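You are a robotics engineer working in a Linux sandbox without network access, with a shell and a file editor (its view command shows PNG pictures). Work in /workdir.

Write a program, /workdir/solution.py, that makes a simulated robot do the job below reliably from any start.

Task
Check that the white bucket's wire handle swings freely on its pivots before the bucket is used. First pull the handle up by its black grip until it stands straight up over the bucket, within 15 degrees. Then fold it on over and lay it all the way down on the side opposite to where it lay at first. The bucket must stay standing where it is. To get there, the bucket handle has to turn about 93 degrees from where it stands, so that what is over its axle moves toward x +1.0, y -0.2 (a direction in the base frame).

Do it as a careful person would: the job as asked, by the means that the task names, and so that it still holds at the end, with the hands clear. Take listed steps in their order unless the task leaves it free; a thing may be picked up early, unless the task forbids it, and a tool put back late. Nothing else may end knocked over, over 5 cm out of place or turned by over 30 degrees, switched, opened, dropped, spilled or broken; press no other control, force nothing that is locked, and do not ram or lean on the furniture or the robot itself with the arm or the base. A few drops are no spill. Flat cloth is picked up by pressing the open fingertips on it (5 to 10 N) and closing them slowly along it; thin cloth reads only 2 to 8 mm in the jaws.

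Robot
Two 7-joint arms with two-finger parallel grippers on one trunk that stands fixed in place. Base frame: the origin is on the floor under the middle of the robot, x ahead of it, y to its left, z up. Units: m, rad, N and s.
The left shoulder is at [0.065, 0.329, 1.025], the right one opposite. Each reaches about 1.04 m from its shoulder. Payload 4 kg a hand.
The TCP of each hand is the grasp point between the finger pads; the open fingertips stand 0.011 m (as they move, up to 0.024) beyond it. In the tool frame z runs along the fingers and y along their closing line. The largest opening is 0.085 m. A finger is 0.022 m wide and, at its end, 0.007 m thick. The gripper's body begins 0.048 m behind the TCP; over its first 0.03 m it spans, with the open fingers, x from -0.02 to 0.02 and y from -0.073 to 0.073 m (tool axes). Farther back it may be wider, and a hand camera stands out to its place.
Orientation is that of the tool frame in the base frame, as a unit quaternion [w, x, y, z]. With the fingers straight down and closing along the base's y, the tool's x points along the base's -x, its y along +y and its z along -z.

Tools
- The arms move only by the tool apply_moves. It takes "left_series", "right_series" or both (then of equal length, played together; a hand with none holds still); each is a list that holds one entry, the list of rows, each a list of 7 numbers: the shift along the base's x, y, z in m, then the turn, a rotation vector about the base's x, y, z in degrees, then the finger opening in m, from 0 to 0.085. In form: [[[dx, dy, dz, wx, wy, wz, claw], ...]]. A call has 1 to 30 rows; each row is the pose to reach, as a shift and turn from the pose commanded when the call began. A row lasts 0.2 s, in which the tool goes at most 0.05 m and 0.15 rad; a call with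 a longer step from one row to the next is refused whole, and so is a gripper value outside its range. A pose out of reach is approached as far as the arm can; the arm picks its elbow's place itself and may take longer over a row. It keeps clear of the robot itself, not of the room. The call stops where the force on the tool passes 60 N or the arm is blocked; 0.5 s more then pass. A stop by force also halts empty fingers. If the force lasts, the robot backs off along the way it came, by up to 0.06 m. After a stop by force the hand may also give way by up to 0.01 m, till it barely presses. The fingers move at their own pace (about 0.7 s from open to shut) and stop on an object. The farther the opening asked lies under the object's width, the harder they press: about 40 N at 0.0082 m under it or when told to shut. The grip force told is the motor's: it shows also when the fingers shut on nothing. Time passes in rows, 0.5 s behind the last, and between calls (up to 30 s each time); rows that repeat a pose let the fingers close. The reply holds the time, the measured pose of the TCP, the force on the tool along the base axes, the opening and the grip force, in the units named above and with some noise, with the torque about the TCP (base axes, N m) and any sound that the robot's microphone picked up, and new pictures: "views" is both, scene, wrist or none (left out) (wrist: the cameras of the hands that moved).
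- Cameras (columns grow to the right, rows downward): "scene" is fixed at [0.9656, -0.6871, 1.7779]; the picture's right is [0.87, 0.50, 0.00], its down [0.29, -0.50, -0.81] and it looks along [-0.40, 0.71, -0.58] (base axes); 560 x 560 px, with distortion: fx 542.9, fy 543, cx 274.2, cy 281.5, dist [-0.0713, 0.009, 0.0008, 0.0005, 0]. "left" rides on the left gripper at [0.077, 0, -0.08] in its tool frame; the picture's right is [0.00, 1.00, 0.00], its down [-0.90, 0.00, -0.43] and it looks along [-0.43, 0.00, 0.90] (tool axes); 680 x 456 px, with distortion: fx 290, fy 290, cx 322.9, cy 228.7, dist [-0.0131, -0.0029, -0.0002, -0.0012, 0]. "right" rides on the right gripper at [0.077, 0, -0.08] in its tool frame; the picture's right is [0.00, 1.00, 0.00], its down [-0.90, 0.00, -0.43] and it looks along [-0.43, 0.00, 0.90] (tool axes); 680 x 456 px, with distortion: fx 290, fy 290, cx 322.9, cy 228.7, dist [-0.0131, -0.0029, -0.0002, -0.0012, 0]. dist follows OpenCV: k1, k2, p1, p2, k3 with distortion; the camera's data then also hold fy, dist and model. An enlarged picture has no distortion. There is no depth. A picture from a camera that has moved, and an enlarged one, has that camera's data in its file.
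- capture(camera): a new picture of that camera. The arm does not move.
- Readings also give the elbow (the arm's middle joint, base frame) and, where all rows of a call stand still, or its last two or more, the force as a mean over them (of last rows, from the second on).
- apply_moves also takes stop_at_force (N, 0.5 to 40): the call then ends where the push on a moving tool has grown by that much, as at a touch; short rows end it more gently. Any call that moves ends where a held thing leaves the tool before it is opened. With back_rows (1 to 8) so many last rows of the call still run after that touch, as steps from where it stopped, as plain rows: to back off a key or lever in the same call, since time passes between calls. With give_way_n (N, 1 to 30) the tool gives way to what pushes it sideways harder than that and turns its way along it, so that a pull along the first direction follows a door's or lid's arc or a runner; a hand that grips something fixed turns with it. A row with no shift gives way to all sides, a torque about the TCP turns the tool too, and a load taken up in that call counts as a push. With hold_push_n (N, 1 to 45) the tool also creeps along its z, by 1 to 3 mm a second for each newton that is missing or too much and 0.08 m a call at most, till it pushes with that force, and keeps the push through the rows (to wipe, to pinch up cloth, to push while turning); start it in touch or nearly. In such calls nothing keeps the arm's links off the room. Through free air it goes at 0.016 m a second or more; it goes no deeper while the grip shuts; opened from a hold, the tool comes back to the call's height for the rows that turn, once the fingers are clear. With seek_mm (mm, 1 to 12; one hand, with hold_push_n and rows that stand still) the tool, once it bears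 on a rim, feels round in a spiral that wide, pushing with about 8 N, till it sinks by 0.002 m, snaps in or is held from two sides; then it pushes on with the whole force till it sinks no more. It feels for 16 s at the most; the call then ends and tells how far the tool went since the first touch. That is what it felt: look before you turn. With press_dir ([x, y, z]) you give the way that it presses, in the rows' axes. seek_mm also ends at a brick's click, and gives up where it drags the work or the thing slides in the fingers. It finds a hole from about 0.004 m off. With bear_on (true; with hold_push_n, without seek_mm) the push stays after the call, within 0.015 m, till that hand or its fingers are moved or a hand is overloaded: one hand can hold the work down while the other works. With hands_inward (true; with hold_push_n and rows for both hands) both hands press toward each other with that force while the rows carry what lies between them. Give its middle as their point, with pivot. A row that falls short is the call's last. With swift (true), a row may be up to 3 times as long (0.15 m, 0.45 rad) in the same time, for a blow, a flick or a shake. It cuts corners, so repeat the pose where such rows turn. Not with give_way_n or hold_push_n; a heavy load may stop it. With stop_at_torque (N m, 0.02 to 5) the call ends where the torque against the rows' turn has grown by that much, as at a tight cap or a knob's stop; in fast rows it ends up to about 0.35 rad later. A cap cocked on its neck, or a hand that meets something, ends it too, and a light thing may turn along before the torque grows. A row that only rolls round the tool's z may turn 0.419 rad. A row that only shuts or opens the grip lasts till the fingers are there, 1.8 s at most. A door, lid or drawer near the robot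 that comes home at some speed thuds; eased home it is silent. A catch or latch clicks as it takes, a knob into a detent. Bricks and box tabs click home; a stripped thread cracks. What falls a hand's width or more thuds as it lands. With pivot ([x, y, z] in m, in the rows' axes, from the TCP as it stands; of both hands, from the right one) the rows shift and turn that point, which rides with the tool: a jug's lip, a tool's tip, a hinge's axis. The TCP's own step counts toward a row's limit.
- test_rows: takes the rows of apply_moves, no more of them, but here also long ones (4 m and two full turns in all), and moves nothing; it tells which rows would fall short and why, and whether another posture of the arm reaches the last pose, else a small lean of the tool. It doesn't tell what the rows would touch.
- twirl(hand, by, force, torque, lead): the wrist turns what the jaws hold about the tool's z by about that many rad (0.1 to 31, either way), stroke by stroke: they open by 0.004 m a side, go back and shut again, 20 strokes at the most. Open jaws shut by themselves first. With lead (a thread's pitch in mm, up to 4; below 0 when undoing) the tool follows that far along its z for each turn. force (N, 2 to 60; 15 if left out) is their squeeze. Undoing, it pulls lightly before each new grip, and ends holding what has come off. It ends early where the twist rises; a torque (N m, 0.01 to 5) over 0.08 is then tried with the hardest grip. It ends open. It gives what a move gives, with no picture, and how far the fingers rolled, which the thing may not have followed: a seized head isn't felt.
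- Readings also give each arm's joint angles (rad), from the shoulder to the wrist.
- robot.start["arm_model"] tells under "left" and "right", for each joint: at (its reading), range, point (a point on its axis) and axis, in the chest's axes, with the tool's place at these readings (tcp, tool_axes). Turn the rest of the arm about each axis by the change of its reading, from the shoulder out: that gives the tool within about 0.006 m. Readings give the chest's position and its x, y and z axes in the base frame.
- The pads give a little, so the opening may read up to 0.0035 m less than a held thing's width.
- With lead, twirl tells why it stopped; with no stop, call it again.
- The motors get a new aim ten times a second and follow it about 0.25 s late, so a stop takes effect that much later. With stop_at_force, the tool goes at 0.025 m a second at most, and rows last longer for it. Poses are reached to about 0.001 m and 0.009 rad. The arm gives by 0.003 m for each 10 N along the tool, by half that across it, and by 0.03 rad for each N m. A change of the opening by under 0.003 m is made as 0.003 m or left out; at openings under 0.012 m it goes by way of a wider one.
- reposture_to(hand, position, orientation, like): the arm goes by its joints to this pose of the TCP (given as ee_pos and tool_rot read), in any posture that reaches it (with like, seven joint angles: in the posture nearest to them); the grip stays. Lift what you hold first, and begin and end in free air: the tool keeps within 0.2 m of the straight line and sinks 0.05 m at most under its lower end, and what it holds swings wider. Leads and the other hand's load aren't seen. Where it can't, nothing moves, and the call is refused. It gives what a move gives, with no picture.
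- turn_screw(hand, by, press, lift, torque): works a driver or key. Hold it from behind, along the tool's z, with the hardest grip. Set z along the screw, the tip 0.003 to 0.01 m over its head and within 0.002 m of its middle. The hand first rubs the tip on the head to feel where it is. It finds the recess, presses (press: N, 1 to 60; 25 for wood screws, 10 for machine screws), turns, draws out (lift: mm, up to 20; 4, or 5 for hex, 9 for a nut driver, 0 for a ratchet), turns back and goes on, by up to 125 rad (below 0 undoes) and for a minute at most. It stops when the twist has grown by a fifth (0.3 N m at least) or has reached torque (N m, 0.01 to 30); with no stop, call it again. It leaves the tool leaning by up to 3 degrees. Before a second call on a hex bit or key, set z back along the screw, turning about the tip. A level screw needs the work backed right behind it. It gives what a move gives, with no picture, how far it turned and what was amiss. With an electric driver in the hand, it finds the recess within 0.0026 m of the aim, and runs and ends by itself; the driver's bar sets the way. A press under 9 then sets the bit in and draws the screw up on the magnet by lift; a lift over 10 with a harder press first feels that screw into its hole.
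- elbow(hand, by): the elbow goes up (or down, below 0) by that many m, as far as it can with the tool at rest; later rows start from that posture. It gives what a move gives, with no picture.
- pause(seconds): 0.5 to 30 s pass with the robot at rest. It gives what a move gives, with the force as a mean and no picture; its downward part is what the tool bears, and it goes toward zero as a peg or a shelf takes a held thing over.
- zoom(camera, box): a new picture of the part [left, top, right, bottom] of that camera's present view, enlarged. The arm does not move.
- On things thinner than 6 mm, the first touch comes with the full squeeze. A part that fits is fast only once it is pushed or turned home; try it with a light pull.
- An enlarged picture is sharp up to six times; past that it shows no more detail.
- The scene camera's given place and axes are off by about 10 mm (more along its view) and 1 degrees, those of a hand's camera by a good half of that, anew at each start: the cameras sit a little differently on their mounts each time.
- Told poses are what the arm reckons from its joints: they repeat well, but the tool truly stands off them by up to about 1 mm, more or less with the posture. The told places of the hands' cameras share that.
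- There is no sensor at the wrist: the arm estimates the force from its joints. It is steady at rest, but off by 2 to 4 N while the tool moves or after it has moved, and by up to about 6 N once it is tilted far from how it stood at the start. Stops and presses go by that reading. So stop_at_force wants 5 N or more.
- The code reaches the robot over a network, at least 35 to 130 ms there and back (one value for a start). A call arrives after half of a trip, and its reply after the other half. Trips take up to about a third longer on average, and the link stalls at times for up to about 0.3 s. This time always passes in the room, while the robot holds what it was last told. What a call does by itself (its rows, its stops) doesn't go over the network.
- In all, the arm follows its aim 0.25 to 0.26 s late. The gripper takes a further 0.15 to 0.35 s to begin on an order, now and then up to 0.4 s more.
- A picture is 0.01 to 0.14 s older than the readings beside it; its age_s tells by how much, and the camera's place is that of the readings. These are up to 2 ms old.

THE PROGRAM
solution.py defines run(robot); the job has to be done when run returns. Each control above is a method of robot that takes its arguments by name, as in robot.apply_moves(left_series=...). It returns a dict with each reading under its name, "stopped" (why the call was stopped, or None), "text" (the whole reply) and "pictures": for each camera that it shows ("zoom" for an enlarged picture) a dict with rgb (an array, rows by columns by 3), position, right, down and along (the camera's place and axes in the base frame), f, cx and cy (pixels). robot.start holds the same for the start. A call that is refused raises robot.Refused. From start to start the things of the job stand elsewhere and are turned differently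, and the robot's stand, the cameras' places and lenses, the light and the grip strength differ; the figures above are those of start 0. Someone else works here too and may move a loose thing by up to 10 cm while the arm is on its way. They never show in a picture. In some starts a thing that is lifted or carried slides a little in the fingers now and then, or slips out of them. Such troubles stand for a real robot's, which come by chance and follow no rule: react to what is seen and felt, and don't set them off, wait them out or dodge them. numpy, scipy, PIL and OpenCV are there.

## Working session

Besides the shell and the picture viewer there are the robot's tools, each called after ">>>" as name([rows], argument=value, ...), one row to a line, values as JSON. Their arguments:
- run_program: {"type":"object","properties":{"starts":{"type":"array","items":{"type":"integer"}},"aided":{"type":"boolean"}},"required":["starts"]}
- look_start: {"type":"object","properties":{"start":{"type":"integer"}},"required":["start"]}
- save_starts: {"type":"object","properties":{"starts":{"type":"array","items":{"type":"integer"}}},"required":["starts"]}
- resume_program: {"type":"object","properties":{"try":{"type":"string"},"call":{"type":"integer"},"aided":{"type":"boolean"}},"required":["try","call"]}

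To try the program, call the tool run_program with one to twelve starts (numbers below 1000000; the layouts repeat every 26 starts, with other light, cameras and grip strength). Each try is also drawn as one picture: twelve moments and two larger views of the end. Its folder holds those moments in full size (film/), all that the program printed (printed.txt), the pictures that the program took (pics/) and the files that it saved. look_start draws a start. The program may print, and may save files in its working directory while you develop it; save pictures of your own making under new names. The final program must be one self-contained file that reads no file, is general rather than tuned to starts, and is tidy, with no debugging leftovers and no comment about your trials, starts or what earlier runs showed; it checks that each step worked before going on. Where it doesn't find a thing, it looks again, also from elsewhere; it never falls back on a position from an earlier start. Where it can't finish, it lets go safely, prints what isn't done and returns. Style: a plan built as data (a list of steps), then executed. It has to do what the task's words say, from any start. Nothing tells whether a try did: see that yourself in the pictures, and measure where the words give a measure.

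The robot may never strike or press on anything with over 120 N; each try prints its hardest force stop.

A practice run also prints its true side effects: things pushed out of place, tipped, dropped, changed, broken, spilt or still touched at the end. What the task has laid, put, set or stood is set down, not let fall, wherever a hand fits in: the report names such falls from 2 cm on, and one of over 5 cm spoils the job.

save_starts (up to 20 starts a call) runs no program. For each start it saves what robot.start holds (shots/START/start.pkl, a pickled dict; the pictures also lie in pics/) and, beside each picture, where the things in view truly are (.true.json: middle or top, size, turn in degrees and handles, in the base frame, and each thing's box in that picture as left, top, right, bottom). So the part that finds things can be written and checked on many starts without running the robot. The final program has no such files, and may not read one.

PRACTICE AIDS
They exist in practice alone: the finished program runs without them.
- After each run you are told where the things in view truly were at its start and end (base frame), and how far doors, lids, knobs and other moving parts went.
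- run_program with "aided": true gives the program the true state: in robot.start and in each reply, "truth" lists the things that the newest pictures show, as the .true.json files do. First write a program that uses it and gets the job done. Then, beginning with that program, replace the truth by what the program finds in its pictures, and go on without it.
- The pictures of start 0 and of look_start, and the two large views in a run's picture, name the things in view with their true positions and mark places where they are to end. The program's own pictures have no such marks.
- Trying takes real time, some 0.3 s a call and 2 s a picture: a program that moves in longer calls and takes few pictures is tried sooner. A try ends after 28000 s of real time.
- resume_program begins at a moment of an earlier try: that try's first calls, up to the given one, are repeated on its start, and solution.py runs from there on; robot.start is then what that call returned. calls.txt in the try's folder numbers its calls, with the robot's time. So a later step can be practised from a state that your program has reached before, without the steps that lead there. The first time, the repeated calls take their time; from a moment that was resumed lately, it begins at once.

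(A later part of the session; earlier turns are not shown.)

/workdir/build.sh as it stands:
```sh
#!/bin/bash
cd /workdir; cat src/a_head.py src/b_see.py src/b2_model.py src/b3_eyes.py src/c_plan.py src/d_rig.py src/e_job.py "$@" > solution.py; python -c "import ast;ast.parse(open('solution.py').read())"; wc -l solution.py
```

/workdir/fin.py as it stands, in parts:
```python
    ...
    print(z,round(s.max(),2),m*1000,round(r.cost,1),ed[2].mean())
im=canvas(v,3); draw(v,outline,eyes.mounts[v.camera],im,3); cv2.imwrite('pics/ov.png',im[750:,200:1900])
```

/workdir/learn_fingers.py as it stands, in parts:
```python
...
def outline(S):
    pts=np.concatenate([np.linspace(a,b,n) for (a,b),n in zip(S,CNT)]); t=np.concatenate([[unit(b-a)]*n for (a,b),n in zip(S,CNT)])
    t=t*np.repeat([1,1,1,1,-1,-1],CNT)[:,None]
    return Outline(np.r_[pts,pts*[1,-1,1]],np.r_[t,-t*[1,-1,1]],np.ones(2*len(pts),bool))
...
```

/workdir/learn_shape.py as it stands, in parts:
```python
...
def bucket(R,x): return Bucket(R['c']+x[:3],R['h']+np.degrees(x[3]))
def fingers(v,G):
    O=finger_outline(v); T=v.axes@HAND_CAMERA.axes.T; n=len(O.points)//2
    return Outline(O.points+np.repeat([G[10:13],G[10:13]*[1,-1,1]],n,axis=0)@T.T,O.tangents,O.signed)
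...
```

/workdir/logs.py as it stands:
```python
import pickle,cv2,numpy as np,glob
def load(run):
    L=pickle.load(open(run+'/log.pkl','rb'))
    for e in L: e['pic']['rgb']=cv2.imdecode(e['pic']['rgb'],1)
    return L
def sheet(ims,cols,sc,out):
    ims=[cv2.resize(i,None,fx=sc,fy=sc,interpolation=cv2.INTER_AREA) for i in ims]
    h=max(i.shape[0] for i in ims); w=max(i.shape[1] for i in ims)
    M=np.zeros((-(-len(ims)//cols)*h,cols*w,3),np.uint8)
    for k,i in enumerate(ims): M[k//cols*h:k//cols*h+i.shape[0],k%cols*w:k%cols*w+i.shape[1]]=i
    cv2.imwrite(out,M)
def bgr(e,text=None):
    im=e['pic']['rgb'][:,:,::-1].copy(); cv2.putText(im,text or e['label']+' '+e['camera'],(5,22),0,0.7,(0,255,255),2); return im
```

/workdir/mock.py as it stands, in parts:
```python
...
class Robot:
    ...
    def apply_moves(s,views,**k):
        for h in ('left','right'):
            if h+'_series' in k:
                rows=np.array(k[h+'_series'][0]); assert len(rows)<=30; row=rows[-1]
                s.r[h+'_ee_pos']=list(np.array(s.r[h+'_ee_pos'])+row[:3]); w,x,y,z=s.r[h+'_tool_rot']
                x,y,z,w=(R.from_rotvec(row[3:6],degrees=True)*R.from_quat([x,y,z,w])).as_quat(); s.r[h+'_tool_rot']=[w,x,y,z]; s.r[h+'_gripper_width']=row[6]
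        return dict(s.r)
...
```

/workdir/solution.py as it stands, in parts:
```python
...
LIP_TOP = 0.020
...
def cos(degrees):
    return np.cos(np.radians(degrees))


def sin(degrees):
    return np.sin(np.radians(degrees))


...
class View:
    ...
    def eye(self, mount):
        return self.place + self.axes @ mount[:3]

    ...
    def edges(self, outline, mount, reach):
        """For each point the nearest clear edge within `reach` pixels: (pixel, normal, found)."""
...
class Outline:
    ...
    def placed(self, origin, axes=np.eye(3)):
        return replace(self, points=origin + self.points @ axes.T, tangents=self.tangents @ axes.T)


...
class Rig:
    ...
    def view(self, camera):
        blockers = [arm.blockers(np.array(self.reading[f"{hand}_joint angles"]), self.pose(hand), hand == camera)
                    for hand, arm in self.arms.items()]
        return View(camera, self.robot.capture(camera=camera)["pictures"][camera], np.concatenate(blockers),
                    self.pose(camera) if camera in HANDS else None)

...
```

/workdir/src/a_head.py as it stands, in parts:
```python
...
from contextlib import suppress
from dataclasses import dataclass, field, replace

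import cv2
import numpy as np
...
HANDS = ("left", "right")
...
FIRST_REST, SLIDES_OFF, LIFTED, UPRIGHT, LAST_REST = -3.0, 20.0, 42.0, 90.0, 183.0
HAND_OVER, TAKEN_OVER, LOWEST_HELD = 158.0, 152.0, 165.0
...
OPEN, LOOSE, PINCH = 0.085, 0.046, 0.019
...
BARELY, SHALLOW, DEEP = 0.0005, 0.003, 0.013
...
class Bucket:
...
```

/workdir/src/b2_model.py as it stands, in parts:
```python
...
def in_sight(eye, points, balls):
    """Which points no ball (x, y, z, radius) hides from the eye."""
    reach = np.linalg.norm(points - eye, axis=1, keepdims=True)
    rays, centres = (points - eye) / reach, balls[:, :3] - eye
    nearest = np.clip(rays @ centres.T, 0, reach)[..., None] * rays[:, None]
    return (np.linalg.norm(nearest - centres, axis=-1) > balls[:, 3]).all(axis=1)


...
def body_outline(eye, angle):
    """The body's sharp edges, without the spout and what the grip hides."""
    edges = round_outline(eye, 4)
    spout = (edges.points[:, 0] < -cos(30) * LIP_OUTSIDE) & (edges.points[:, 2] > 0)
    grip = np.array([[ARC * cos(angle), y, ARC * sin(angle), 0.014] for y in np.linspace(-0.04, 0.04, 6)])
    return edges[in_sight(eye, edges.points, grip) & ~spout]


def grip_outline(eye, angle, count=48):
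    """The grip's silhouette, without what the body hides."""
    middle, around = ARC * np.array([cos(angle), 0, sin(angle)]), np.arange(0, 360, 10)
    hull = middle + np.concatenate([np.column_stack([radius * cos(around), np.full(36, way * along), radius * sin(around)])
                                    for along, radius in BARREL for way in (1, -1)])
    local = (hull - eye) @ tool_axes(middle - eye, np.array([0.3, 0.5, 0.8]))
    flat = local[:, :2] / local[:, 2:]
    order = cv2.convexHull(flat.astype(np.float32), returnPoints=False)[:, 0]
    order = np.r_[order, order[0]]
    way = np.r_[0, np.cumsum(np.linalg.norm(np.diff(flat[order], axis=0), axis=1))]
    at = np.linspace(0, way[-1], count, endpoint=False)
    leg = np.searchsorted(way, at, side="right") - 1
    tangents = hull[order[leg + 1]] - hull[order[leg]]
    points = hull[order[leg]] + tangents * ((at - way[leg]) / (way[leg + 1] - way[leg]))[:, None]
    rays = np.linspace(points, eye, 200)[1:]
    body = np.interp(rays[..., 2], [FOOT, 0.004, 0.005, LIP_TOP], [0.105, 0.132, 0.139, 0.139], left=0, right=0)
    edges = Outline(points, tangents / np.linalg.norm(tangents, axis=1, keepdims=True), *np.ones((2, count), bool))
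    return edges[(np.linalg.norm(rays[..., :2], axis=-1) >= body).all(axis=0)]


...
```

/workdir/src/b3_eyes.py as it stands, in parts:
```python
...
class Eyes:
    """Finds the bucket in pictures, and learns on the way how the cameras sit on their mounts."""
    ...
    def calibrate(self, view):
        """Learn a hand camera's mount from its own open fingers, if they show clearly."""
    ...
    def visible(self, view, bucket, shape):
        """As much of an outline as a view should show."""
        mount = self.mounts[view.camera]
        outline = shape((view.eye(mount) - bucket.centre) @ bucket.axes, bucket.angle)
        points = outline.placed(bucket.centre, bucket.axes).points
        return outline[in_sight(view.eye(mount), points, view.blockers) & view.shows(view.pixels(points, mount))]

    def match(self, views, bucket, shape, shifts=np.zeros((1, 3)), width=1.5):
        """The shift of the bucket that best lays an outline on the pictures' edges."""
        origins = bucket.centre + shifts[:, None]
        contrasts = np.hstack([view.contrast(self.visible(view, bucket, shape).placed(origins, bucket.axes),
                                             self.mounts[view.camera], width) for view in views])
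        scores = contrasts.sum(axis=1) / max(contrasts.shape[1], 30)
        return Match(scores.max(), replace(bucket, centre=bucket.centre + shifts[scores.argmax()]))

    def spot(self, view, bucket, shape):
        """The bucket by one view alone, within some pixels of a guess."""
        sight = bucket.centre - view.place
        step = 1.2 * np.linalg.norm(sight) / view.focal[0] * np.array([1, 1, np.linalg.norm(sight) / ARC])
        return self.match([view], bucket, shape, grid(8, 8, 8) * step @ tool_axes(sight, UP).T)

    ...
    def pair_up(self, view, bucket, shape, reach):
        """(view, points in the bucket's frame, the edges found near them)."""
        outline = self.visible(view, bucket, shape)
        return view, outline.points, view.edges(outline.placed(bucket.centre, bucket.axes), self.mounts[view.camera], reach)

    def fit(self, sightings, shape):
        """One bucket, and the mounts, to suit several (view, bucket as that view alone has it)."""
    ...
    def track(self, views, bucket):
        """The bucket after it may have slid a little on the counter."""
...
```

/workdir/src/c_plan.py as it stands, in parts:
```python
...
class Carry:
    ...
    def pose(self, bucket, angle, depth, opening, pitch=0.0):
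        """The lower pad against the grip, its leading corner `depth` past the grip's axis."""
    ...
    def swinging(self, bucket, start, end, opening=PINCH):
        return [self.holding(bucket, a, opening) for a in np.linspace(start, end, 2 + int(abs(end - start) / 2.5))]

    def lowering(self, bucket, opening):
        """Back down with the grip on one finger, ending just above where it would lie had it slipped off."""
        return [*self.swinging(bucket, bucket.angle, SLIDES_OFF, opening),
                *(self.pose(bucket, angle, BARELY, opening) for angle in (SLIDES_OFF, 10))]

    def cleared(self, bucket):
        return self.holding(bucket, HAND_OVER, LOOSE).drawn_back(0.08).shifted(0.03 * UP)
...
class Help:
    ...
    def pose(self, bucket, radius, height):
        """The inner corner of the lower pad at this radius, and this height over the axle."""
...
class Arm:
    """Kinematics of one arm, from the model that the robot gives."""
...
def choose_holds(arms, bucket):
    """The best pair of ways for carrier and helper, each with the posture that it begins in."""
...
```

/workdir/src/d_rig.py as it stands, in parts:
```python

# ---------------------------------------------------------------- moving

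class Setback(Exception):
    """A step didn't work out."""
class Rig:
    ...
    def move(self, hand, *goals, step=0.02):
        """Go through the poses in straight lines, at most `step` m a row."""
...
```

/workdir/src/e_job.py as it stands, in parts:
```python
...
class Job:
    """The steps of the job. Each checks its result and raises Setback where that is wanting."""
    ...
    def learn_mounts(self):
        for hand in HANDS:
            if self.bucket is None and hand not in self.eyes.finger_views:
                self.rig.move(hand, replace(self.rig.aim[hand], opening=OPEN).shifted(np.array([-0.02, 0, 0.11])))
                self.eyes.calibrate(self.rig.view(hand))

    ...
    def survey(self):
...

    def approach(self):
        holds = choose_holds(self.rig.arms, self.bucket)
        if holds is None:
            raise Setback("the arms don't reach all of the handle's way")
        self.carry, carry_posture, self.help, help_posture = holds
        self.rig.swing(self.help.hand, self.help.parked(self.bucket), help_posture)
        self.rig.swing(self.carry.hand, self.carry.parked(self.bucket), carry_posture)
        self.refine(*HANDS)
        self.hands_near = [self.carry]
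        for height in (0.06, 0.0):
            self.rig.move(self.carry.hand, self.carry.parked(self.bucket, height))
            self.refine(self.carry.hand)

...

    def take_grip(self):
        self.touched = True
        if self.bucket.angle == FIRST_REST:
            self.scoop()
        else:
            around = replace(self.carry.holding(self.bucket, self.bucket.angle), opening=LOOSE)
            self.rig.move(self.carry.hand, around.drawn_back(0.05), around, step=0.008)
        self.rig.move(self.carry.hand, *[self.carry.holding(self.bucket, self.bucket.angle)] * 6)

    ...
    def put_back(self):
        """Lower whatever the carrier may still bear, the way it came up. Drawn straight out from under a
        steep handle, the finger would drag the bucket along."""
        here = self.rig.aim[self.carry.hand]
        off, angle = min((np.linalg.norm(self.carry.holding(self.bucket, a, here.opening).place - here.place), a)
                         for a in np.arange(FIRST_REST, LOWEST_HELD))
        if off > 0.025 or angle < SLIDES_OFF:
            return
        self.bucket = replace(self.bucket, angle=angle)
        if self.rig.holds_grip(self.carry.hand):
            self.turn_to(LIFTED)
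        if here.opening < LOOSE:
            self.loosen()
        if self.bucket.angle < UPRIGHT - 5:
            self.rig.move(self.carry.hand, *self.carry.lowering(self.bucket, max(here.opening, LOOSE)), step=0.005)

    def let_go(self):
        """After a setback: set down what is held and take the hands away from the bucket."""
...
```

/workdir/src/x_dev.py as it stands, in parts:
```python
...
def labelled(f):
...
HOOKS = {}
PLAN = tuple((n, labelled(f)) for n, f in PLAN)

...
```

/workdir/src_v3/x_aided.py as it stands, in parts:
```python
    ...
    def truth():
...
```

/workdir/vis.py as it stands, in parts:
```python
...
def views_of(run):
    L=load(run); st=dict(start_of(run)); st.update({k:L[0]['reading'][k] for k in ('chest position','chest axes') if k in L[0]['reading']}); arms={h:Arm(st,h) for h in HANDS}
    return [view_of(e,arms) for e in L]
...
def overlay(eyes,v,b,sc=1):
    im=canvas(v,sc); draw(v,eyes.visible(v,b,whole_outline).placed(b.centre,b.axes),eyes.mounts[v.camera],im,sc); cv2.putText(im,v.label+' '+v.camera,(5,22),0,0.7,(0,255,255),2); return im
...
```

```bash
cd /workdir && python - <<'EOF'
def sub(path, old, new):
    s = open(path).read(); assert s.count(old) == 1, (path, old, s.count(old)); open(path, 'w').write(s.replace(old, new))
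sub('src/c_plan.py','''
    def lowering(self, bucket, opening):
        """Back down with the grip on one finger, ending just above where it would lie had it slipped off."""
        return [*self.swinging(bucket, bucket.angle, SLIDES_OFF, opening),
                *(self.pose(bucket, angle, BARELY, opening) for angle in (SLIDES_OFF, 10))]
''','')
sub('src/e_job.py','''            self.rig.move(self.carry.hand, *self.carry.lowering(self.bucket, max(here.opening, LOOSE)), step=0.005)
''','''            way = self.carry.swinging(self.bucket, self.bucket.angle, SLIDES_OFF, max(here.opening, LOOSE))
            self.rig.move(self.carry.hand, *way)
''')
EOF
cat > trk.py <<'EOF'
exec(open('vis.py').read())
r='runs/'+sys.argv[1]; V=views_of(r); eyes=Eyes(); T=V[0].truth
for v in V[:2]: eyes.calibrate(v)
look=[v for v in V if v.label=='survey'][1:4]
b=eyes.fit([(v,eyes.spot(v,T,rough_outline).bucket) for v in look],rough_outline); b=replace(b,heading=T.heading); b=eyes.fit([(v,b) for v in look],whole_outline)
ap=[v for v in V if v.label=='approach'][:4]
for g in (ap[:2],ap[2:3],ap[3:]):
    b=eyes.fit([(u,b) for u in look]+[(v,eyes.spot(v,b,whole_outline).bucket) for v in g],whole_outline); look+=g
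vs=[v for v in V if v.label=='take_grip'][:6]; ims=[]
for g in (vs[:3],vs[3:]):
    m=eyes.track(g,replace(b,angle=g[0].truth.angle)); print(m.score,[(v.camera,len(eyes.visible(v,m.bucket,body_outline).points),round(float(eyes.match([v],m.bucket,body_outline).score),2),round(float(eyes.match([v],m.bucket,body_outline,width=2.5).score),2)) for v in g])
    ims+=[overlay(eyes,v,m.bucket) for v in g]
sheet(ims,3,1,'pics/ov.png')
EOF
python trk.py 025_start22
```

```text
0.5917524 [('scene', 91, 0.83, 0.84), ('left', 92, 0.11, 0.42), ('right', 68, 0.92, 0.92)]
0.88270503 [('scene', 91, 0.89, 0.89), ('left', 26, 0.67, 0.77), ('right', 68, 0.92, 0.93)]
```

View /workdir/pics/ov.png

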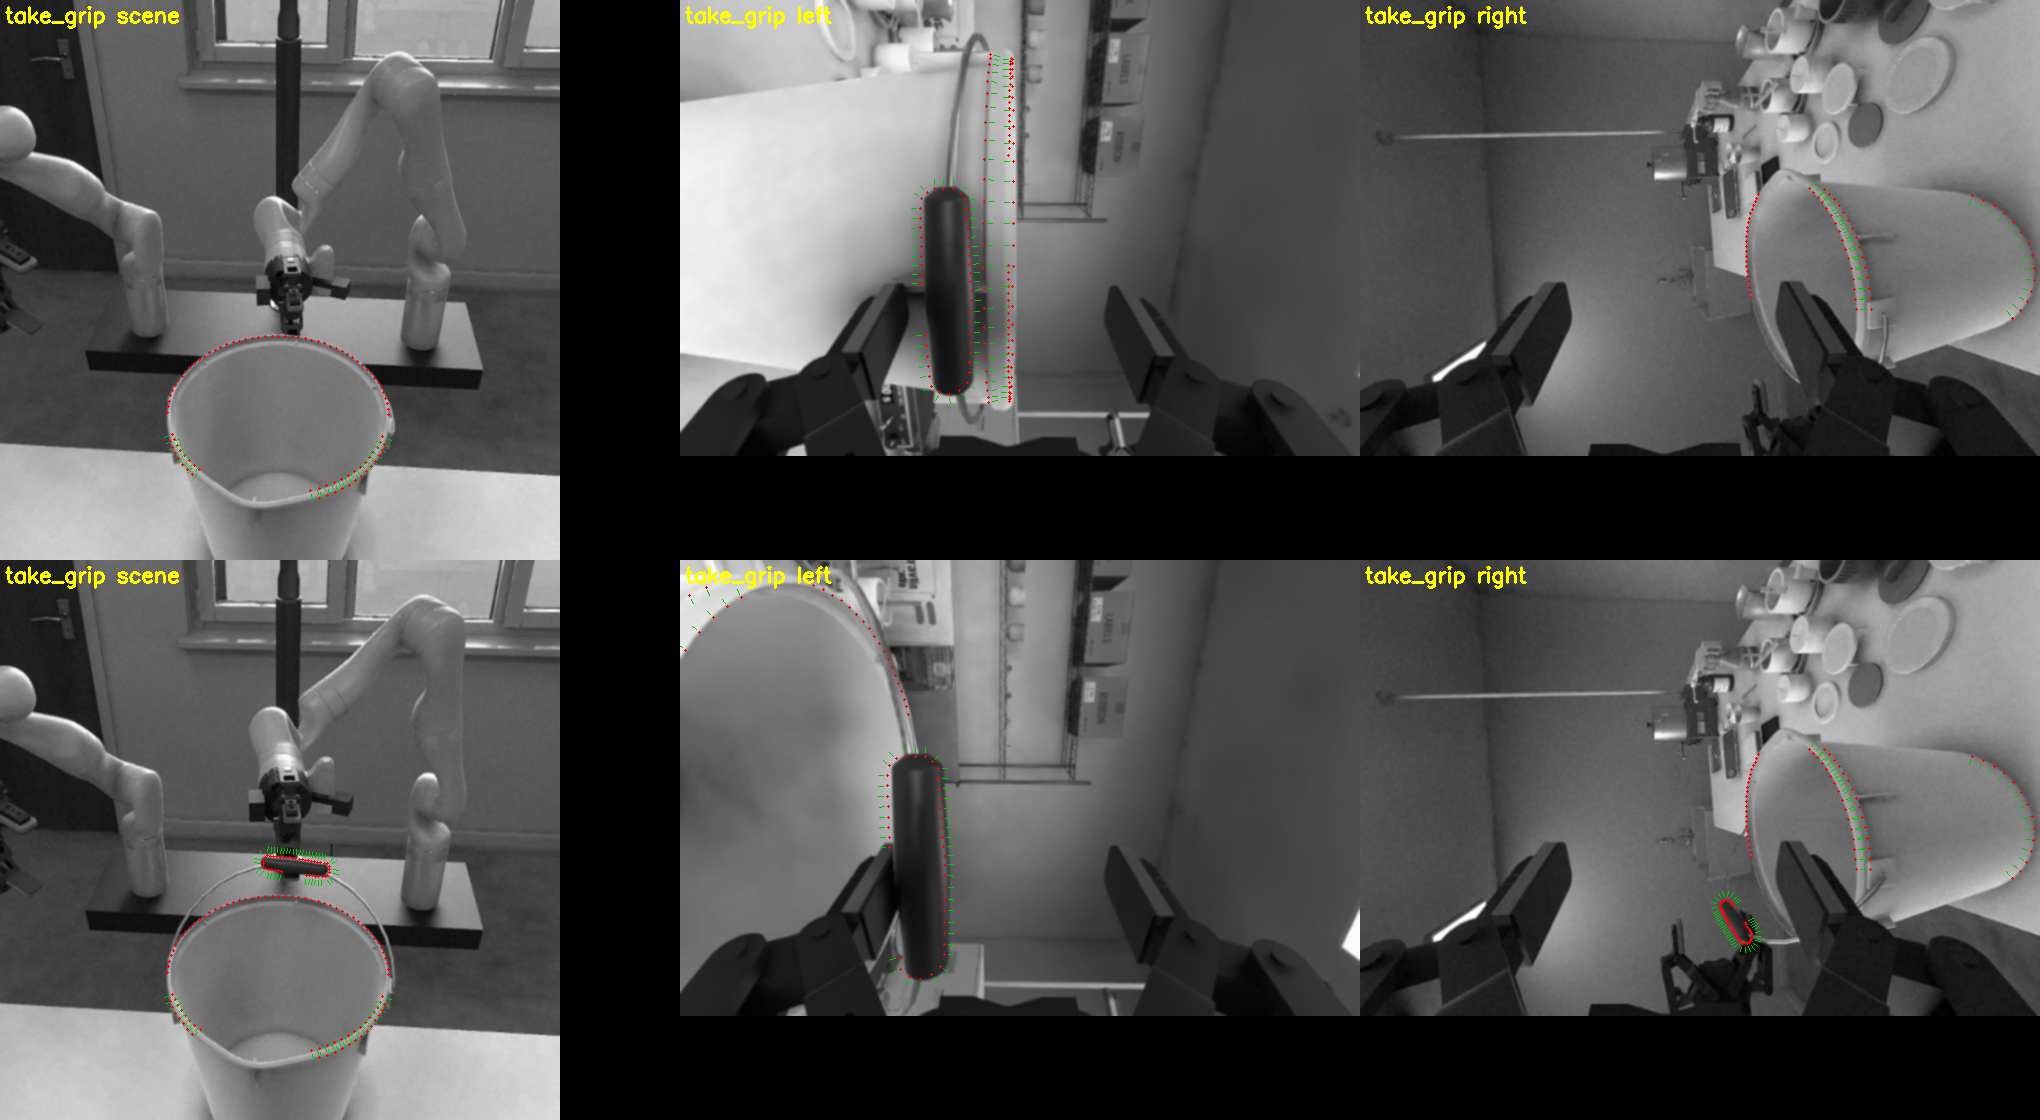

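```bash
cd /workdir && python - <<'EOF'
def sub(path, old, new):
    s = open(path).read(); assert s.count(old) == 1, (path, old, s.count(old)); open(path, 'w').write(s.replace(old, new))
M='src/b2_model.py'
sub(M,'''    """The body's sharp edges, without the spout and what the grip hides."""''','''    """The body's sharp edges, without the spout and what the grip hides; none for an eye level with the rim."""''')
sub(M,'''    return edges[in_sight(eye, edges.points, grip) & ~spout]''','''    return edges[in_sight(eye, edges.points, grip) & ~spout & (eye[2] > LIP_TOP + 0.02)]''')
sub(M,'''    hull = middle + np.concatenate([np.column_stack([radius * cos(around), np.full(36, way * along), radius * sin(around)])
                                    for along, radius in BARREL for way in (1, -1)])
''','''    ring = np.column_stack([cos(around), np.zeros(len(around)), sin(around)])
    hull = middle + np.concatenate([radius * ring + [0, way * along, 0] for along, radius in BARREL for way in (1, -1)])
''')
sub('src/b3_eyes.py','''        return view, outline.points, view.edges(outline.placed(bucket.centre, bucket.axes), self.mounts[view.camera], reach)
''','''        edges = view.edges(outline.placed(bucket.centre, bucket.axes), self.mounts[view.camera], reach)
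        return view, outline.points, edges
''')
EOF
python trk.py 025_start22; ./build.sh; awk 'length>120{print FILENAME": "FNR": "length}' solution.py; python -m pyflakes solution.py 2>&1 | head; sed -n '/^class Setback/,$p' solution.py
```

```text
0.8706747 [('scene', 91, 0.84, 0.84), ('left', 0, 0.0, 0.0), ('right', 68, 0.92, 0.92)]
0.88270503 [('scene', 91, 0.89, 0.89), ('left', 26, 0.67, 0.77), ('right', 68, 0.92, 0.93)]
966 solution.py
python3.13: No module named pyflakes
class Setback(Exception):
    """A step didn't work out."""


class Rig:
    """The robot's hands, moved by absolute poses, and its cameras."""

    def __init__(self, robot):
        self.robot, self.reading = robot, robot.start
        self.arms = {hand: Arm(robot.start, hand) for hand in HANDS}
        self.aim = {hand: self.pose(hand) for hand in HANDS}

    def pose(self, hand):
        w, x, y, z = self.reading[f"{hand}_tool_rot"]
        return Pose(np.array(self.reading[f"{hand}_ee_pos"]), Rotation.from_quat([x, y, z, w]).as_matrix(),
                    min(OPEN, self.reading[f"{hand}_gripper_width"]))

    def holds_grip(self, hand):
        return (PINCH + 0.0005 < self.reading[f"{hand}_gripper_width"] < 2 * GRIP_RADIUS + 0.004
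                and self.reading[f"{hand}_finger_force"] > 0.7)

    def view(self, camera):
        blockers = [arm.blockers(np.array(self.reading[f"{hand}_joint angles"]), self.pose(hand), hand == camera)
                    for hand, arm in self.arms.items()]
        return View(camera, self.robot.capture(camera=camera)["pictures"][camera], np.concatenate(blockers),
                    self.pose(camera) if camera in HANDS else None)

    def _call(self, hand, goal, control, /, **arguments):
        """Whether the hand got there. The grip's turning in the pads can end a call as if it were lost."""
        try:
            self.reading = control(**arguments)
        except self.robot.Refused as refusal:
            raise Setback(f"the {hand} arm refused a move: {refusal}") from None
        now, stopped = replace(self.pose(hand), opening=goal.opening), self.reading["stopped"]
        missed = np.linalg.norm(now.place - goal.place)
        self.aim[hand] = now if stopped or missed > 0.006 else goal
        if goal.opening == PINCH and not self.holds_grip(hand):
            raise Setback("the grip isn't in the fingers")
        if self.aim[hand] is now and "left the tool" not in str(stopped):
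            raise Setback(f"the {hand} hand ended {missed:.3f} m off its aim ({stopped or 'out of reach'})")
        return not stopped

    def move(self, hand, *goals, step=0.02):
        """Go through the poses in straight lines, at most `step` m a row."""
        way = []
        for last, goal in zip((self.aim[hand], *goals), goals):
            twist = Rotation.from_matrix(goal.axes @ last.axes.T).as_rotvec()
            count = 1 + int(max(np.linalg.norm(goal.place - last.place) / step, np.linalg.norm(twist) / 0.1))
            way += [Pose(last.place + part * (goal.place - last.place),
                         Rotation.from_rotvec(part * twist).as_matrix() @ last.axes, goal.opening)
                    for part in np.arange(1, count + 1) / count]
        while way:
            origin, poses = self.aim[hand], way[:30]
            rows = [[*map(float, p.place - origin.place),
                     *map(float, Rotation.from_matrix(p.axes @ origin.axes.T).as_rotvec(degrees=True)),
                     float(p.opening)] for p in poses]
            if self._call(hand, poses[-1], self.robot.apply_moves, views="none", **{f"{hand}_series": [rows]}):
                way = way[len(poses):]
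            else:
                way = way[1 + np.argmin([np.linalg.norm(p.place - self.aim[hand].place) for p in poses]):]

    def swing(self, hand, goal, joints):
        """Go by the joints to a pose in free air, ending in about this posture."""
        x, y, z, w = Rotation.from_matrix(goal.axes).as_quat().tolist()
        self._call(hand, replace(goal, opening=self.aim[hand].opening), self.robot.reposture_to, hand=hand,
                   position=goal.place.tolist(), orientation=[w, x, y, z], like=joints.tolist())


# ---------------------------------------------------------------- the job

class Job:
    """The steps of the job. Each checks its result and raises Setback where that is wanting."""

    def __init__(self, robot):
        self.rig, self.eyes = Rig(robot), Eyes()
        self.lookouts = itertools.cycle(LOOKOUTS)
        self.bucket = self.carry = self.help = None
        self.views = []
        self.hands_near = []
        self.nudge = 0.0
        self.touched = self.stood_upright = self.laid_over = False

    def refine(self, *cameras):
        """Add new pictures to those that place the bucket, provided that it hasn't been moved."""
        views, mounts = [self.rig.view(camera) for camera in cameras], self.eyes.mounts
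        fitted = self.eyes.fit([(view, self.bucket) for view in self.views] +
                               [(view, self.eyes.spot(view, self.bucket, whole_outline).bucket) for view in views],
                               whole_outline)
        worst = min(self.eyes.match([view], fitted, whole_outline, width=2) for view in views)
        if worst.score < 0.55 or np.linalg.norm(fitted.centre - self.bucket.centre) > 0.008:
            self.eyes.mounts = mounts
            raise Setback("the bucket isn't where it was seen")
        self.bucket, self.views = fitted, self.views + views

    def locate(self):
        """The bucket as it stands now, and the views that show it."""
        for _ in range(2):
            views = [self.rig.view(camera) for camera in CAMERAS]
            body = self.eyes.track(views, self.bucket)
            if body.score > 0.5:
                return body.bucket, views
        raise Setback("the pictures don't show the bucket standing where it should")

    def measure(self, angles, cameras, turns=(0,)):
        """Whichever of the handle's angles these cameras show; the bucket may have turned a little."""
        for _ in range(2):
            body, views = self.locate()
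            grip = self.eyes.find_grip([view for view in views if view.camera in cameras],
                                       [Bucket(body.centre, body.heading + by, a) for by in turns for a in angles])
            if grip.score > 0.45:
                return grip.bucket.angle
        raise Setback("the pictures don't show the grip where it should be")

    def learn_mounts(self):
        for hand in HANDS:
            if self.bucket is None and hand not in self.eyes.finger_views:
                self.rig.move(hand, replace(self.rig.aim[hand], opening=OPEN).shifted(np.array([-0.02, 0, 0.11])))
                self.eyes.calibrate(self.rig.view(hand))

    def look_round(self):
        """(view, bucket) for each camera that shows the bucket, with the hands at the next lookouts."""
        match, place = self.eyes.search(self.rig.view("scene"), WORK_ZONE), next(self.lookouts)
        guess = match.bucket if match.score > 0.6 else Bucket(WORK_ZONE.mean(axis=0), 0.0)
        for hand in HANDS:
            pose = lookout(hand, place, guess.centre)
            _, postures = self.rig.arms[hand].easiest([pose], guess)
            if postures is None:
                raise Setback(f"the {hand} arm doesn't reach its lookout")
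            self.rig.swing(hand, pose, postures[0])
        sightings, zone = [], WORK_ZONE
        for view in map(self.rig.view, CAMERAS):
            if view.camera in HANDS and view.camera not in self.eyes.finger_views:
                self.eyes.calibrate(view)
            match = self.eyes.search(view, zone)
            if match.score > 0.6:
                sightings.append((view, match.bucket))
                zone = match.bucket.centre + [[-0.08], [0.08]]
        return sightings

    def survey(self):
        sightings = self.look_round()
        if len(sightings) < 2:
            raise Setback("fewer than two cameras show the bucket")
        self.views = [view for view, _ in sightings]
        body = self.eyes.fit(sightings, rough_outline)
        if self.touched:
            headings, angles = self.bucket.heading + np.arange(-60, 61, 2), (FIRST_REST, 87, UPRIGHT, 93, LAST_REST)
        else:
            headings, angles = np.arange(0, 360, 2), (FIRST_REST,)
        grip = self.eyes.find_grip(self.views, [Bucket(body.centre, h, a) for h in headings for a in angles])
        if grip.score < 0.55:
            raise Setback("the pictures don't show the grip")
        self.bucket = self.eyes.fit([(view, grip.bucket) for view in self.views], whole_outline)
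        self.laid_over = self.bucket.angle == LAST_REST

    def approach(self):
        holds = choose_holds(self.rig.arms, self.bucket)
        if holds is None:
            raise Setback("the arms don't reach all of the handle's way")
        self.carry, carry_posture, self.help, help_posture = holds
        self.rig.swing(self.help.hand, self.help.parked(self.bucket), help_posture)
        self.rig.swing(self.carry.hand, self.carry.parked(self.bucket), carry_posture)
        self.refine(*HANDS)
        self.hands_near = [self.carry]
        for height in (0.06, 0.0):
            self.rig.move(self.carry.hand, self.carry.parked(self.bucket, height))
            self.refine(self.carry.hand)

    def scoop(self):
        """Lift the lying grip on one finger till there is room for both around it."""
        way = self.carry.scooping(self.bucket)
        self.rig.move(self.carry.hand, way[0].drawn_back(0.03), way[0], step=0.008)
        if np.linalg.norm(self.locate()[0].centre - self.bucket.centre) > 0.004:
            raise Setback("the bucket has moved")
        self.rig.move(self.carry.hand, *way[1:], step=0.008)
        self.bucket = replace(self.bucket, angle=LIFTED)
        self.bucket, _ = self.locate()
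        self.rig.move(self.carry.hand, *self.carry.narrowing(self.bucket), step=0.005)

    def take_grip(self):
        self.touched = True
        if self.bucket.angle == FIRST_REST:
            self.scoop()
        else:
            around = replace(self.carry.holding(self.bucket, self.bucket.angle), opening=LOOSE)
            self.rig.move(self.carry.hand, around.drawn_back(0.05), around, step=0.008)
        self.rig.move(self.carry.hand, *[self.carry.holding(self.bucket, self.bucket.angle)] * 6)

    def turn_to(self, angle):
        self.rig.move(self.carry.hand, *self.carry.swinging(self.bucket, self.bucket.angle, angle))
        self.bucket = replace(self.bucket, angle=angle)

    def stand_upright(self):
        """The grip is where the fingers hold it; the pictures tell whether the bucket is right under it."""
        for _ in range(3):
            self.turn_to(UPRIGHT)
            grip = self.bucket.grip(UPRIGHT)
            self.bucket, _ = self.locate()
            lean = abs(np.degrees((grip - self.bucket.centre) @ self.bucket.first_side / ARC))
            if lean <= 5:
                self.rig.robot.pause(seconds=1.5)
                self.stood_upright = True
                return
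        raise Setback(f"the handle leans by {lean:.0f} degrees")

    def fold_over(self):
        self.turn_to(HAND_OVER)

    def loosen(self):
        """Open the carrier's fingers a little, leaving the grip lying on the lower one."""
        openings = [*np.arange(0.023, LOOSE, 0.004), LOOSE, LOOSE, LOOSE]
        self.rig.move(self.carry.hand, *[self.carry.holding(self.bucket, self.bucket.angle, o) for o in openings])

    def get_under_wire(self):
        """The helper's finger slides up the lip, which puts it under the wire, and lifts that a little."""
        hand = self.help.hand
        self.hands_near.append(self.help)
        for self.nudge in (0.002, 0.004, 0.006):
            self.rig.move(hand, self.help.waiting(self.bucket))
            self.bucket, _ = self.locate()
            self.rig.move(hand, self.help.pose(self.bucket, LIP_OUTSIDE + 0.012, 0.015), step=0.01)
            rising = [self.help.under_wire(self.bucket, angle, self.nudge) for angle in (HAND_OVER, TAKEN_OVER)]
            self.rig.move(hand, self.help.pose(self.bucket, LIP_OUTSIDE - self.nudge, 0.015), *rising, step=0.003)
            if self.measure(HAND_OVER + np.arange(-12, 10, 0.5), [self.carry.hand]) < (HAND_OVER + TAKEN_OVER) / 2:
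                return
            self.rig.move(hand, self.rig.aim[hand].shifted(0.03 * self.help.outward(self.bucket)), step=0.005)
        raise Setback("the wire didn't rise with the finger")

    def hand_over(self):
        self.loosen()
        lowest = self.carry.holding(self.bucket, LOWEST_HELD, LOOSE)
        try:
            self.get_under_wire()
        except Setback as setback:
            print(f"The other hand could not take over ({setback}); the handle is let go as low as the rim allows.")
            self.withdraw(self.help)
            self.rig.move(self.carry.hand, lowest, step=0.004)
        self.withdraw(self.carry)

    def lay_down(self):
        if self.help in self.hands_near:
            angles = np.arange(TAKEN_OVER, LAST_REST + 6, 1.2)
            self.rig.move(self.help.hand, *[self.help.under_wire(self.bucket, a, self.nudge) for a in angles])
            self.withdraw(self.help)
        self.bucket = replace(self.bucket, angle=LAST_REST)
        angle = self.measure(LAST_REST - np.arange(0, 31), CAMERAS, turns=range(-6, 7, 2))
        if angle < LAST_REST - 5:
            raise Setback(f"the handle is still {LAST_REST - angle:.0f} degrees short of lying down")
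        self.laid_over = True

    def withdraw(self, way):
        """Take a hand out from under the handle and park it."""
        here = self.rig.aim[way.hand]
        if way is self.carry:
            out = here.drawn_back(0.06)
            onward = [out.shifted(UP * max(0.0, self.bucket.centre[2] + 0.15 - out.place[2]))]
        else:
            out, onward = here.shifted(0.03 * way.outward(self.bucket)), [way.waiting(self.bucket)]
        self.rig.move(way.hand, out, step=0.006)
        self.rig.move(way.hand, *onward, way.parked(replace(self.bucket, angle=FIRST_REST)))
        self.hands_near.remove(way)

    def put_back(self):
        """Lower whatever the carrier may still bear, the way it came up. Drawn straight out from under a
        steep handle, the finger would drag the bucket along."""
        here = self.rig.aim[self.carry.hand]
        off, angle = min((np.linalg.norm(self.carry.holding(self.bucket, a, here.opening).place - here.place), a)
                         for a in np.arange(FIRST_REST, LOWEST_HELD))
        if off > 0.025 or angle < SLIDES_OFF:
            return
        self.bucket = replace(self.bucket, angle=angle)
        if self.rig.holds_grip(self.carry.hand):
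            self.turn_to(LIFTED)
        if here.opening < LOOSE:
            self.loosen()
        if self.bucket.angle < UPRIGHT - 5:
            way = self.carry.swinging(self.bucket, self.bucket.angle, SLIDES_OFF, max(here.opening, LOOSE))
            self.rig.move(self.carry.hand, *way)

    def let_go(self):
        """After a setback: set down what is held and take the hands away from the bucket."""
        if self.carry in self.hands_near:
            with suppress(Setback):
                self.put_back()
        for way in list(self.hands_near):
            with suppress(Setback):
                here = self.rig.aim[way.hand]
                self.rig.move(way.hand, replace(here, opening=max(here.opening, LOOSE)))
                self.withdraw(way)


PLAN = (
    ("learn how the hand cameras sit", Job.learn_mounts),
    ("find the bucket and its grip", Job.survey),
    ("bring the hands up to the bucket", Job.approach),
    ("take the handle by its grip", Job.take_grip),
    ("stand the handle upright", Job.stand_upright),
    ("fold the handle over", Job.fold_over),
    ("pass the handle to the other hand", Job.hand_over),
    ("lay the handle down on the other side", Job.lay_down),
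)
ATTEMPTS = 6


def run(robot):
    job = Job(robot)
    for _ in range(ATTEMPTS):
        steps = list(PLAN)
        try:
            while steps and not job.laid_over:
                steps[0][1](job)
                steps.pop(0)
        except Setback as setback:
            print(f"Could not {steps[0][0]}: {setback}.")
            job.let_go()
        if job.laid_over:
            print("The handle lies on the other side." if job.stood_upright else
                  "The handle lies on the other side, but went over before it was seen to stand upright.")
            return
    print("Not done: " + "; ".join(name for name, _ in steps) + ".")
```

```bash
cd /workdir && cat > solution.py <<'EOF'
def run(robot):
    for seq in ([0.03, 0.026, 0.019], [0.046], [0.026, 0.019], [0.019], [0.019]):
        rows = [[0, 0, 0.002 * i, 0, 0, 0, o] for o in seq for i in range(6)]
        r = robot.apply_moves(left_series=[rows], right_series=[rows], views="none")
        print(seq, [(r[h + "_gripper_width"], r[h + "_finger_force"]) for h in ("left", "right")])
EOF
```

```text
(no output)
```

>>> run_program(starts=[0,5,22], aided=true)

```text
start 0: the program ran to its end; ended at 14 s after 5 calls; force stops 0; side effects: none; picture: runs/027_start0/film.png
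truly, at the start (base frame, m): bucket handle middle [0.639, 0.037, 1.138], turned to 93.0 degrees (shut 93.0, open -93.0); bucket middle [0.768, 0.006, 1.032], turned -104.0 degrees
truly, at the end (base frame, m): bucket handle middle [0.639, 0.037, 1.138], turned to 93.0 degrees (shut 93.0, open -93.0); bucket middle [0.768, 0.006, 1.032], turned -104.0 degrees
truly, parts that move: bucket handle turns from 93 (shut) to -93 (open) degrees: 93 at the start, 93 to 93 on the way, 93 at the end
[0.03, 0.026, 0.019] [(0.0192, 0.1), (0.0192, 0.1)]
[0.046] [(0.0464, 0.1), (0.0464, 0.1)]
[0.026, 0.019] [(0.0192, 0.1), (0.0192, 0.0)]
[0.019] [(0.0192, 0.1), (0.0192, 0.0)]
[0.019] [(0.0192, 0.1), (0.0192, 0.1)]

start 5: the program ran to its end; ended at 14 s after 5 calls; force stops 0; side effects: none; picture: runs/027_start5/film.png
truly, at the start (base frame, m): bucket handle middle [0.633, -0.065, 1.138], turned to 93.0 degrees (shut 93.0, open -93.0); bucket middle [0.763, -0.039, 1.032], turned -78.0 degrees
truly, at the end (base frame, m): bucket handle middle [0.633, -0.065, 1.138], turned to 93.0 degrees (shut 93.0, open -93.0); bucket middle [0.763, -0.039, 1.032], turned -78.0 degrees
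truly, parts that move: bucket handle turns from 93 (shut) to -93 (open) degrees: 93 at the start, 93 to 93 on the way, 93 at the end
[0.03, 0.026, 0.019] [(0.0191, 0.0), (0.0188, 0.0)]
[0.046] [(0.0459, 0.0), (0.0469, 0.0)]
[0.026, 0.019] [(0.0191, 0.1), (0.0188, 0.1)]
[0.019] [(0.0191, 0.0), (0.0188, 0.1)]
[0.019] [(0.0191, 0.2), (0.0188, 0.1)]

start 22: the program ran to its end; ended at 14 s after 5 calls; force stops 0; side effects: none; picture: runs/027_start22/film.png
truly, at the start (base frame, m): bucket handle middle [0.58, 0.05, 1.138], turned to 93.0 degrees (shut 93.0, open -93.0); bucket middle [0.712, 0.033, 1.032], turned -97.0 degrees
truly, at the end (base frame, m): bucket handle middle [0.58, 0.05, 1.138], turned to 93.0 degrees (shut 93.0, open -93.0); bucket middle [0.712, 0.033, 1.032], turned -97.0 degrees
truly, parts that move: bucket handle turns from 93 (shut) to -93 (open) degrees: 93 at the start, 93 to 93 on the way, 93 at the end
[0.03, 0.026, 0.019] [(0.0193, 0.0), (0.0193, 0.0)]
[0.046] [(0.0459, 0.2), (0.0459, 0.1)]
[0.026, 0.019] [(0.0193, 0.0), (0.0193, 0.0)]
[0.019] [(0.0193, 0.2), (0.0193, 0.1)]
[0.019] [(0.0193, 0.0), (0.0193, 0.0)]
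```

```bash
cd /workdir && python - <<'EOF'
def sub(path, old, new):
    s = open(path).read(); assert s.count(old) == 1, (path, old, s.count(old)); open(path, 'w').write(s.replace(old, new))
J='src/e_job.py'
sub('src/d_rig.py','return (PINCH + 0.0005 < self','return (PINCH - 0.001 < self')
sub('src/d_rig.py','class Setback(Exception):','# ---------------------------------------------------------------- moving\n\nclass Setback(Exception):')
sub(J,'''        for self.nudge in (0.002, 0.004, 0.006):
''','''        for nudge in (0.002, 0.004, 0.006):
''')
sub(J,'angle, self.nudge) for angle in (HAND_OVER, TAKEN_OVER)]','angle, nudge) for angle in (HAND_OVER, TAKEN_OVER)]')
sub(J,'LIP_OUTSIDE - self.nudge, 0.015), *rising','LIP_OUTSIDE - nudge, 0.015), *rising')
sub(J,'''(HAND_OVER + TAKEN_OVER) / 2:
                return
''','''(HAND_OVER + TAKEN_OVER) / 2:
                self.nudge = nudge
                return
''')
sub(J,'''    def learn_mounts(self):
''','''    def learn_mounts(self):
        """Raise each hand clear of the counter and let its camera see its own fingers."""
''')
sub(J,'''    def survey(self):
''','''    def survey(self):
        """Once the handle has been touched, it may also be found balanced upright or fallen over."""
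''')
sub(J,'''    def approach(self):
''','''    def approach(self):
        """Park both hands over the bucket, then bring the carrier down to the grip, looking again on the way."""
''')
s=open(J).read()
s=s[:s.index('PLAN = (')]+'''class Step(NamedTuple):
    purpose: str
    action: Callable


PLAN = [
    Step("learn how the hand cameras sit", Job.learn_mounts),
    Step("find the bucket and its grip", Job.survey),
    Step("bring the hands up to the bucket", Job.approach),
    Step("take the handle by its grip", Job.take_grip),
    Step("stand the handle upright", Job.stand_upright),
    Step("fold the handle over", Job.fold_over),
    Step("pass the handle to the other hand", Job.hand_over),
    Step("lay the handle down on the other side", Job.lay_down),
]
ATTEMPTS = 6


def execute(plan, job):
    """Go through the steps till the handle lies on the other side. Returns those that a setback left undone."""
    for number, step in enumerate(plan):
        try:
            step.action(job)
        except Setback as setback:
            print(f"Could not {step.purpose}: {setback}.")
            job.let_go()
            return plan[number:]
        if job.laid_over:
            break
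    return []


def run(robot):
    job, undone = Job(robot), PLAN
    for _ in range(ATTEMPTS):
        undone = execute(PLAN, job)
        if not undone:
            break
    if undone:
        print("Not done: " + "; ".join(step.purpose for step in undone) + ".")
    elif job.stood_upright:
        print("Done: the handle stood upright and now lies on the other side.")
    else:
        print("Not done: the handle lies on the other side, but went over before it was seen to stand upright.")
'''
open(J,'w').write(s)
sub('src/a_head.py','from dataclasses import dataclass, field, replace\n','from dataclasses import dataclass, field, replace\nfrom typing import Callable, NamedTuple\n')
sub('src/x_dev.py','PLAN = tuple((n, labelled(f)) for n, f in PLAN)','PLAN = [Step(n, labelled(f)) for n, f in PLAN]')
EOF
./build.sh; awk 'length>120{print FILENAME": "FNR": "length}' solution.py
python - <<'EOF'
import ast,collections
src=open('/workdir/solution.py').read(); t=ast.parse(src)
names=collections.Counter(n.id for n in ast.walk(t) if isinstance(n,ast.Name) and isinstance(n.ctx,ast.Load))
names.update(n.attr for n in ast.walk(t) if isinstance(n,ast.Attribute) and isinstance(n.ctx,ast.Load))
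defs=[n.name for n in ast.walk(t) if isinstance(n,(ast.FunctionDef,ast.ClassDef))]+[n.id for n in ast.walk(t) if isinstance(n,ast.Name) and isinstance(n.ctx,ast.Store)]+[n.attr for n in ast.walk(t) if isinstance(n,ast.Attribute) and isinstance(n.ctx,ast.Store)]+[a.asname or a.name for n in ast.walk(t) if isinstance(n,(ast.Import,ast.ImportFrom)) for a in n.names]
print('unused:',sorted({d for d in defs if not names[d]}))
EOF
cat > shifttest.py <<'EOF'
exec(open('vis.py').read())
from multiprocessing import Pool
def one(k):
    rng=np.random.default_rng(k); n=k%26
    s=pickle.load(open(f'shots/{n}/start.pkl','rb')); t=[t for t in json.load(open(f'shots/{n}/pics/000_scene.true.json'))['things'] if t['name']=='bucket handle'][0]
    v=np.array(t['handles'][0])-t['pivot']; a=rng.uniform(0,360); d=rng.uniform(0.04,0.10)
    b=Bucket(np.array(t['pivot'])+d*np.array([cos(a),sin(a),0]),np.degrees(np.arctan2(v[1],v[0]))+rng.uniform(-10,10))
    arms={h:Arm(s,h) for h in HANDS}; h=choose_holds(arms,b)
    return n,np.round(b.centre[:2],2),round(b.heading%360),h and (h[0].hand,h[0].skew,h[0].pitch)
with Pool(2) as p: R=p.map(one,range(78))
print('none:',[r[:3] for r in R if r[3] is None]); import collections; print(collections.Counter((abs(r[3][1]),r[3][2]) for r in R if r[3]))
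EOF
OMP_NUM_THREADS=1 python shifttest.py
```

```text
988 solution.py
unused: ['_', '__add__', '__getitem__', '__init__', 'run']
none: [(19, array([0.64, 0.22]), 92), (8, array([ 0.84, -0.04]), 162)]
Counter({(15, 26): 34, (0, 26): 15, (30, 26): 15, (0, 14): 5, (42, 26): 4, (15, 14): 3})
```

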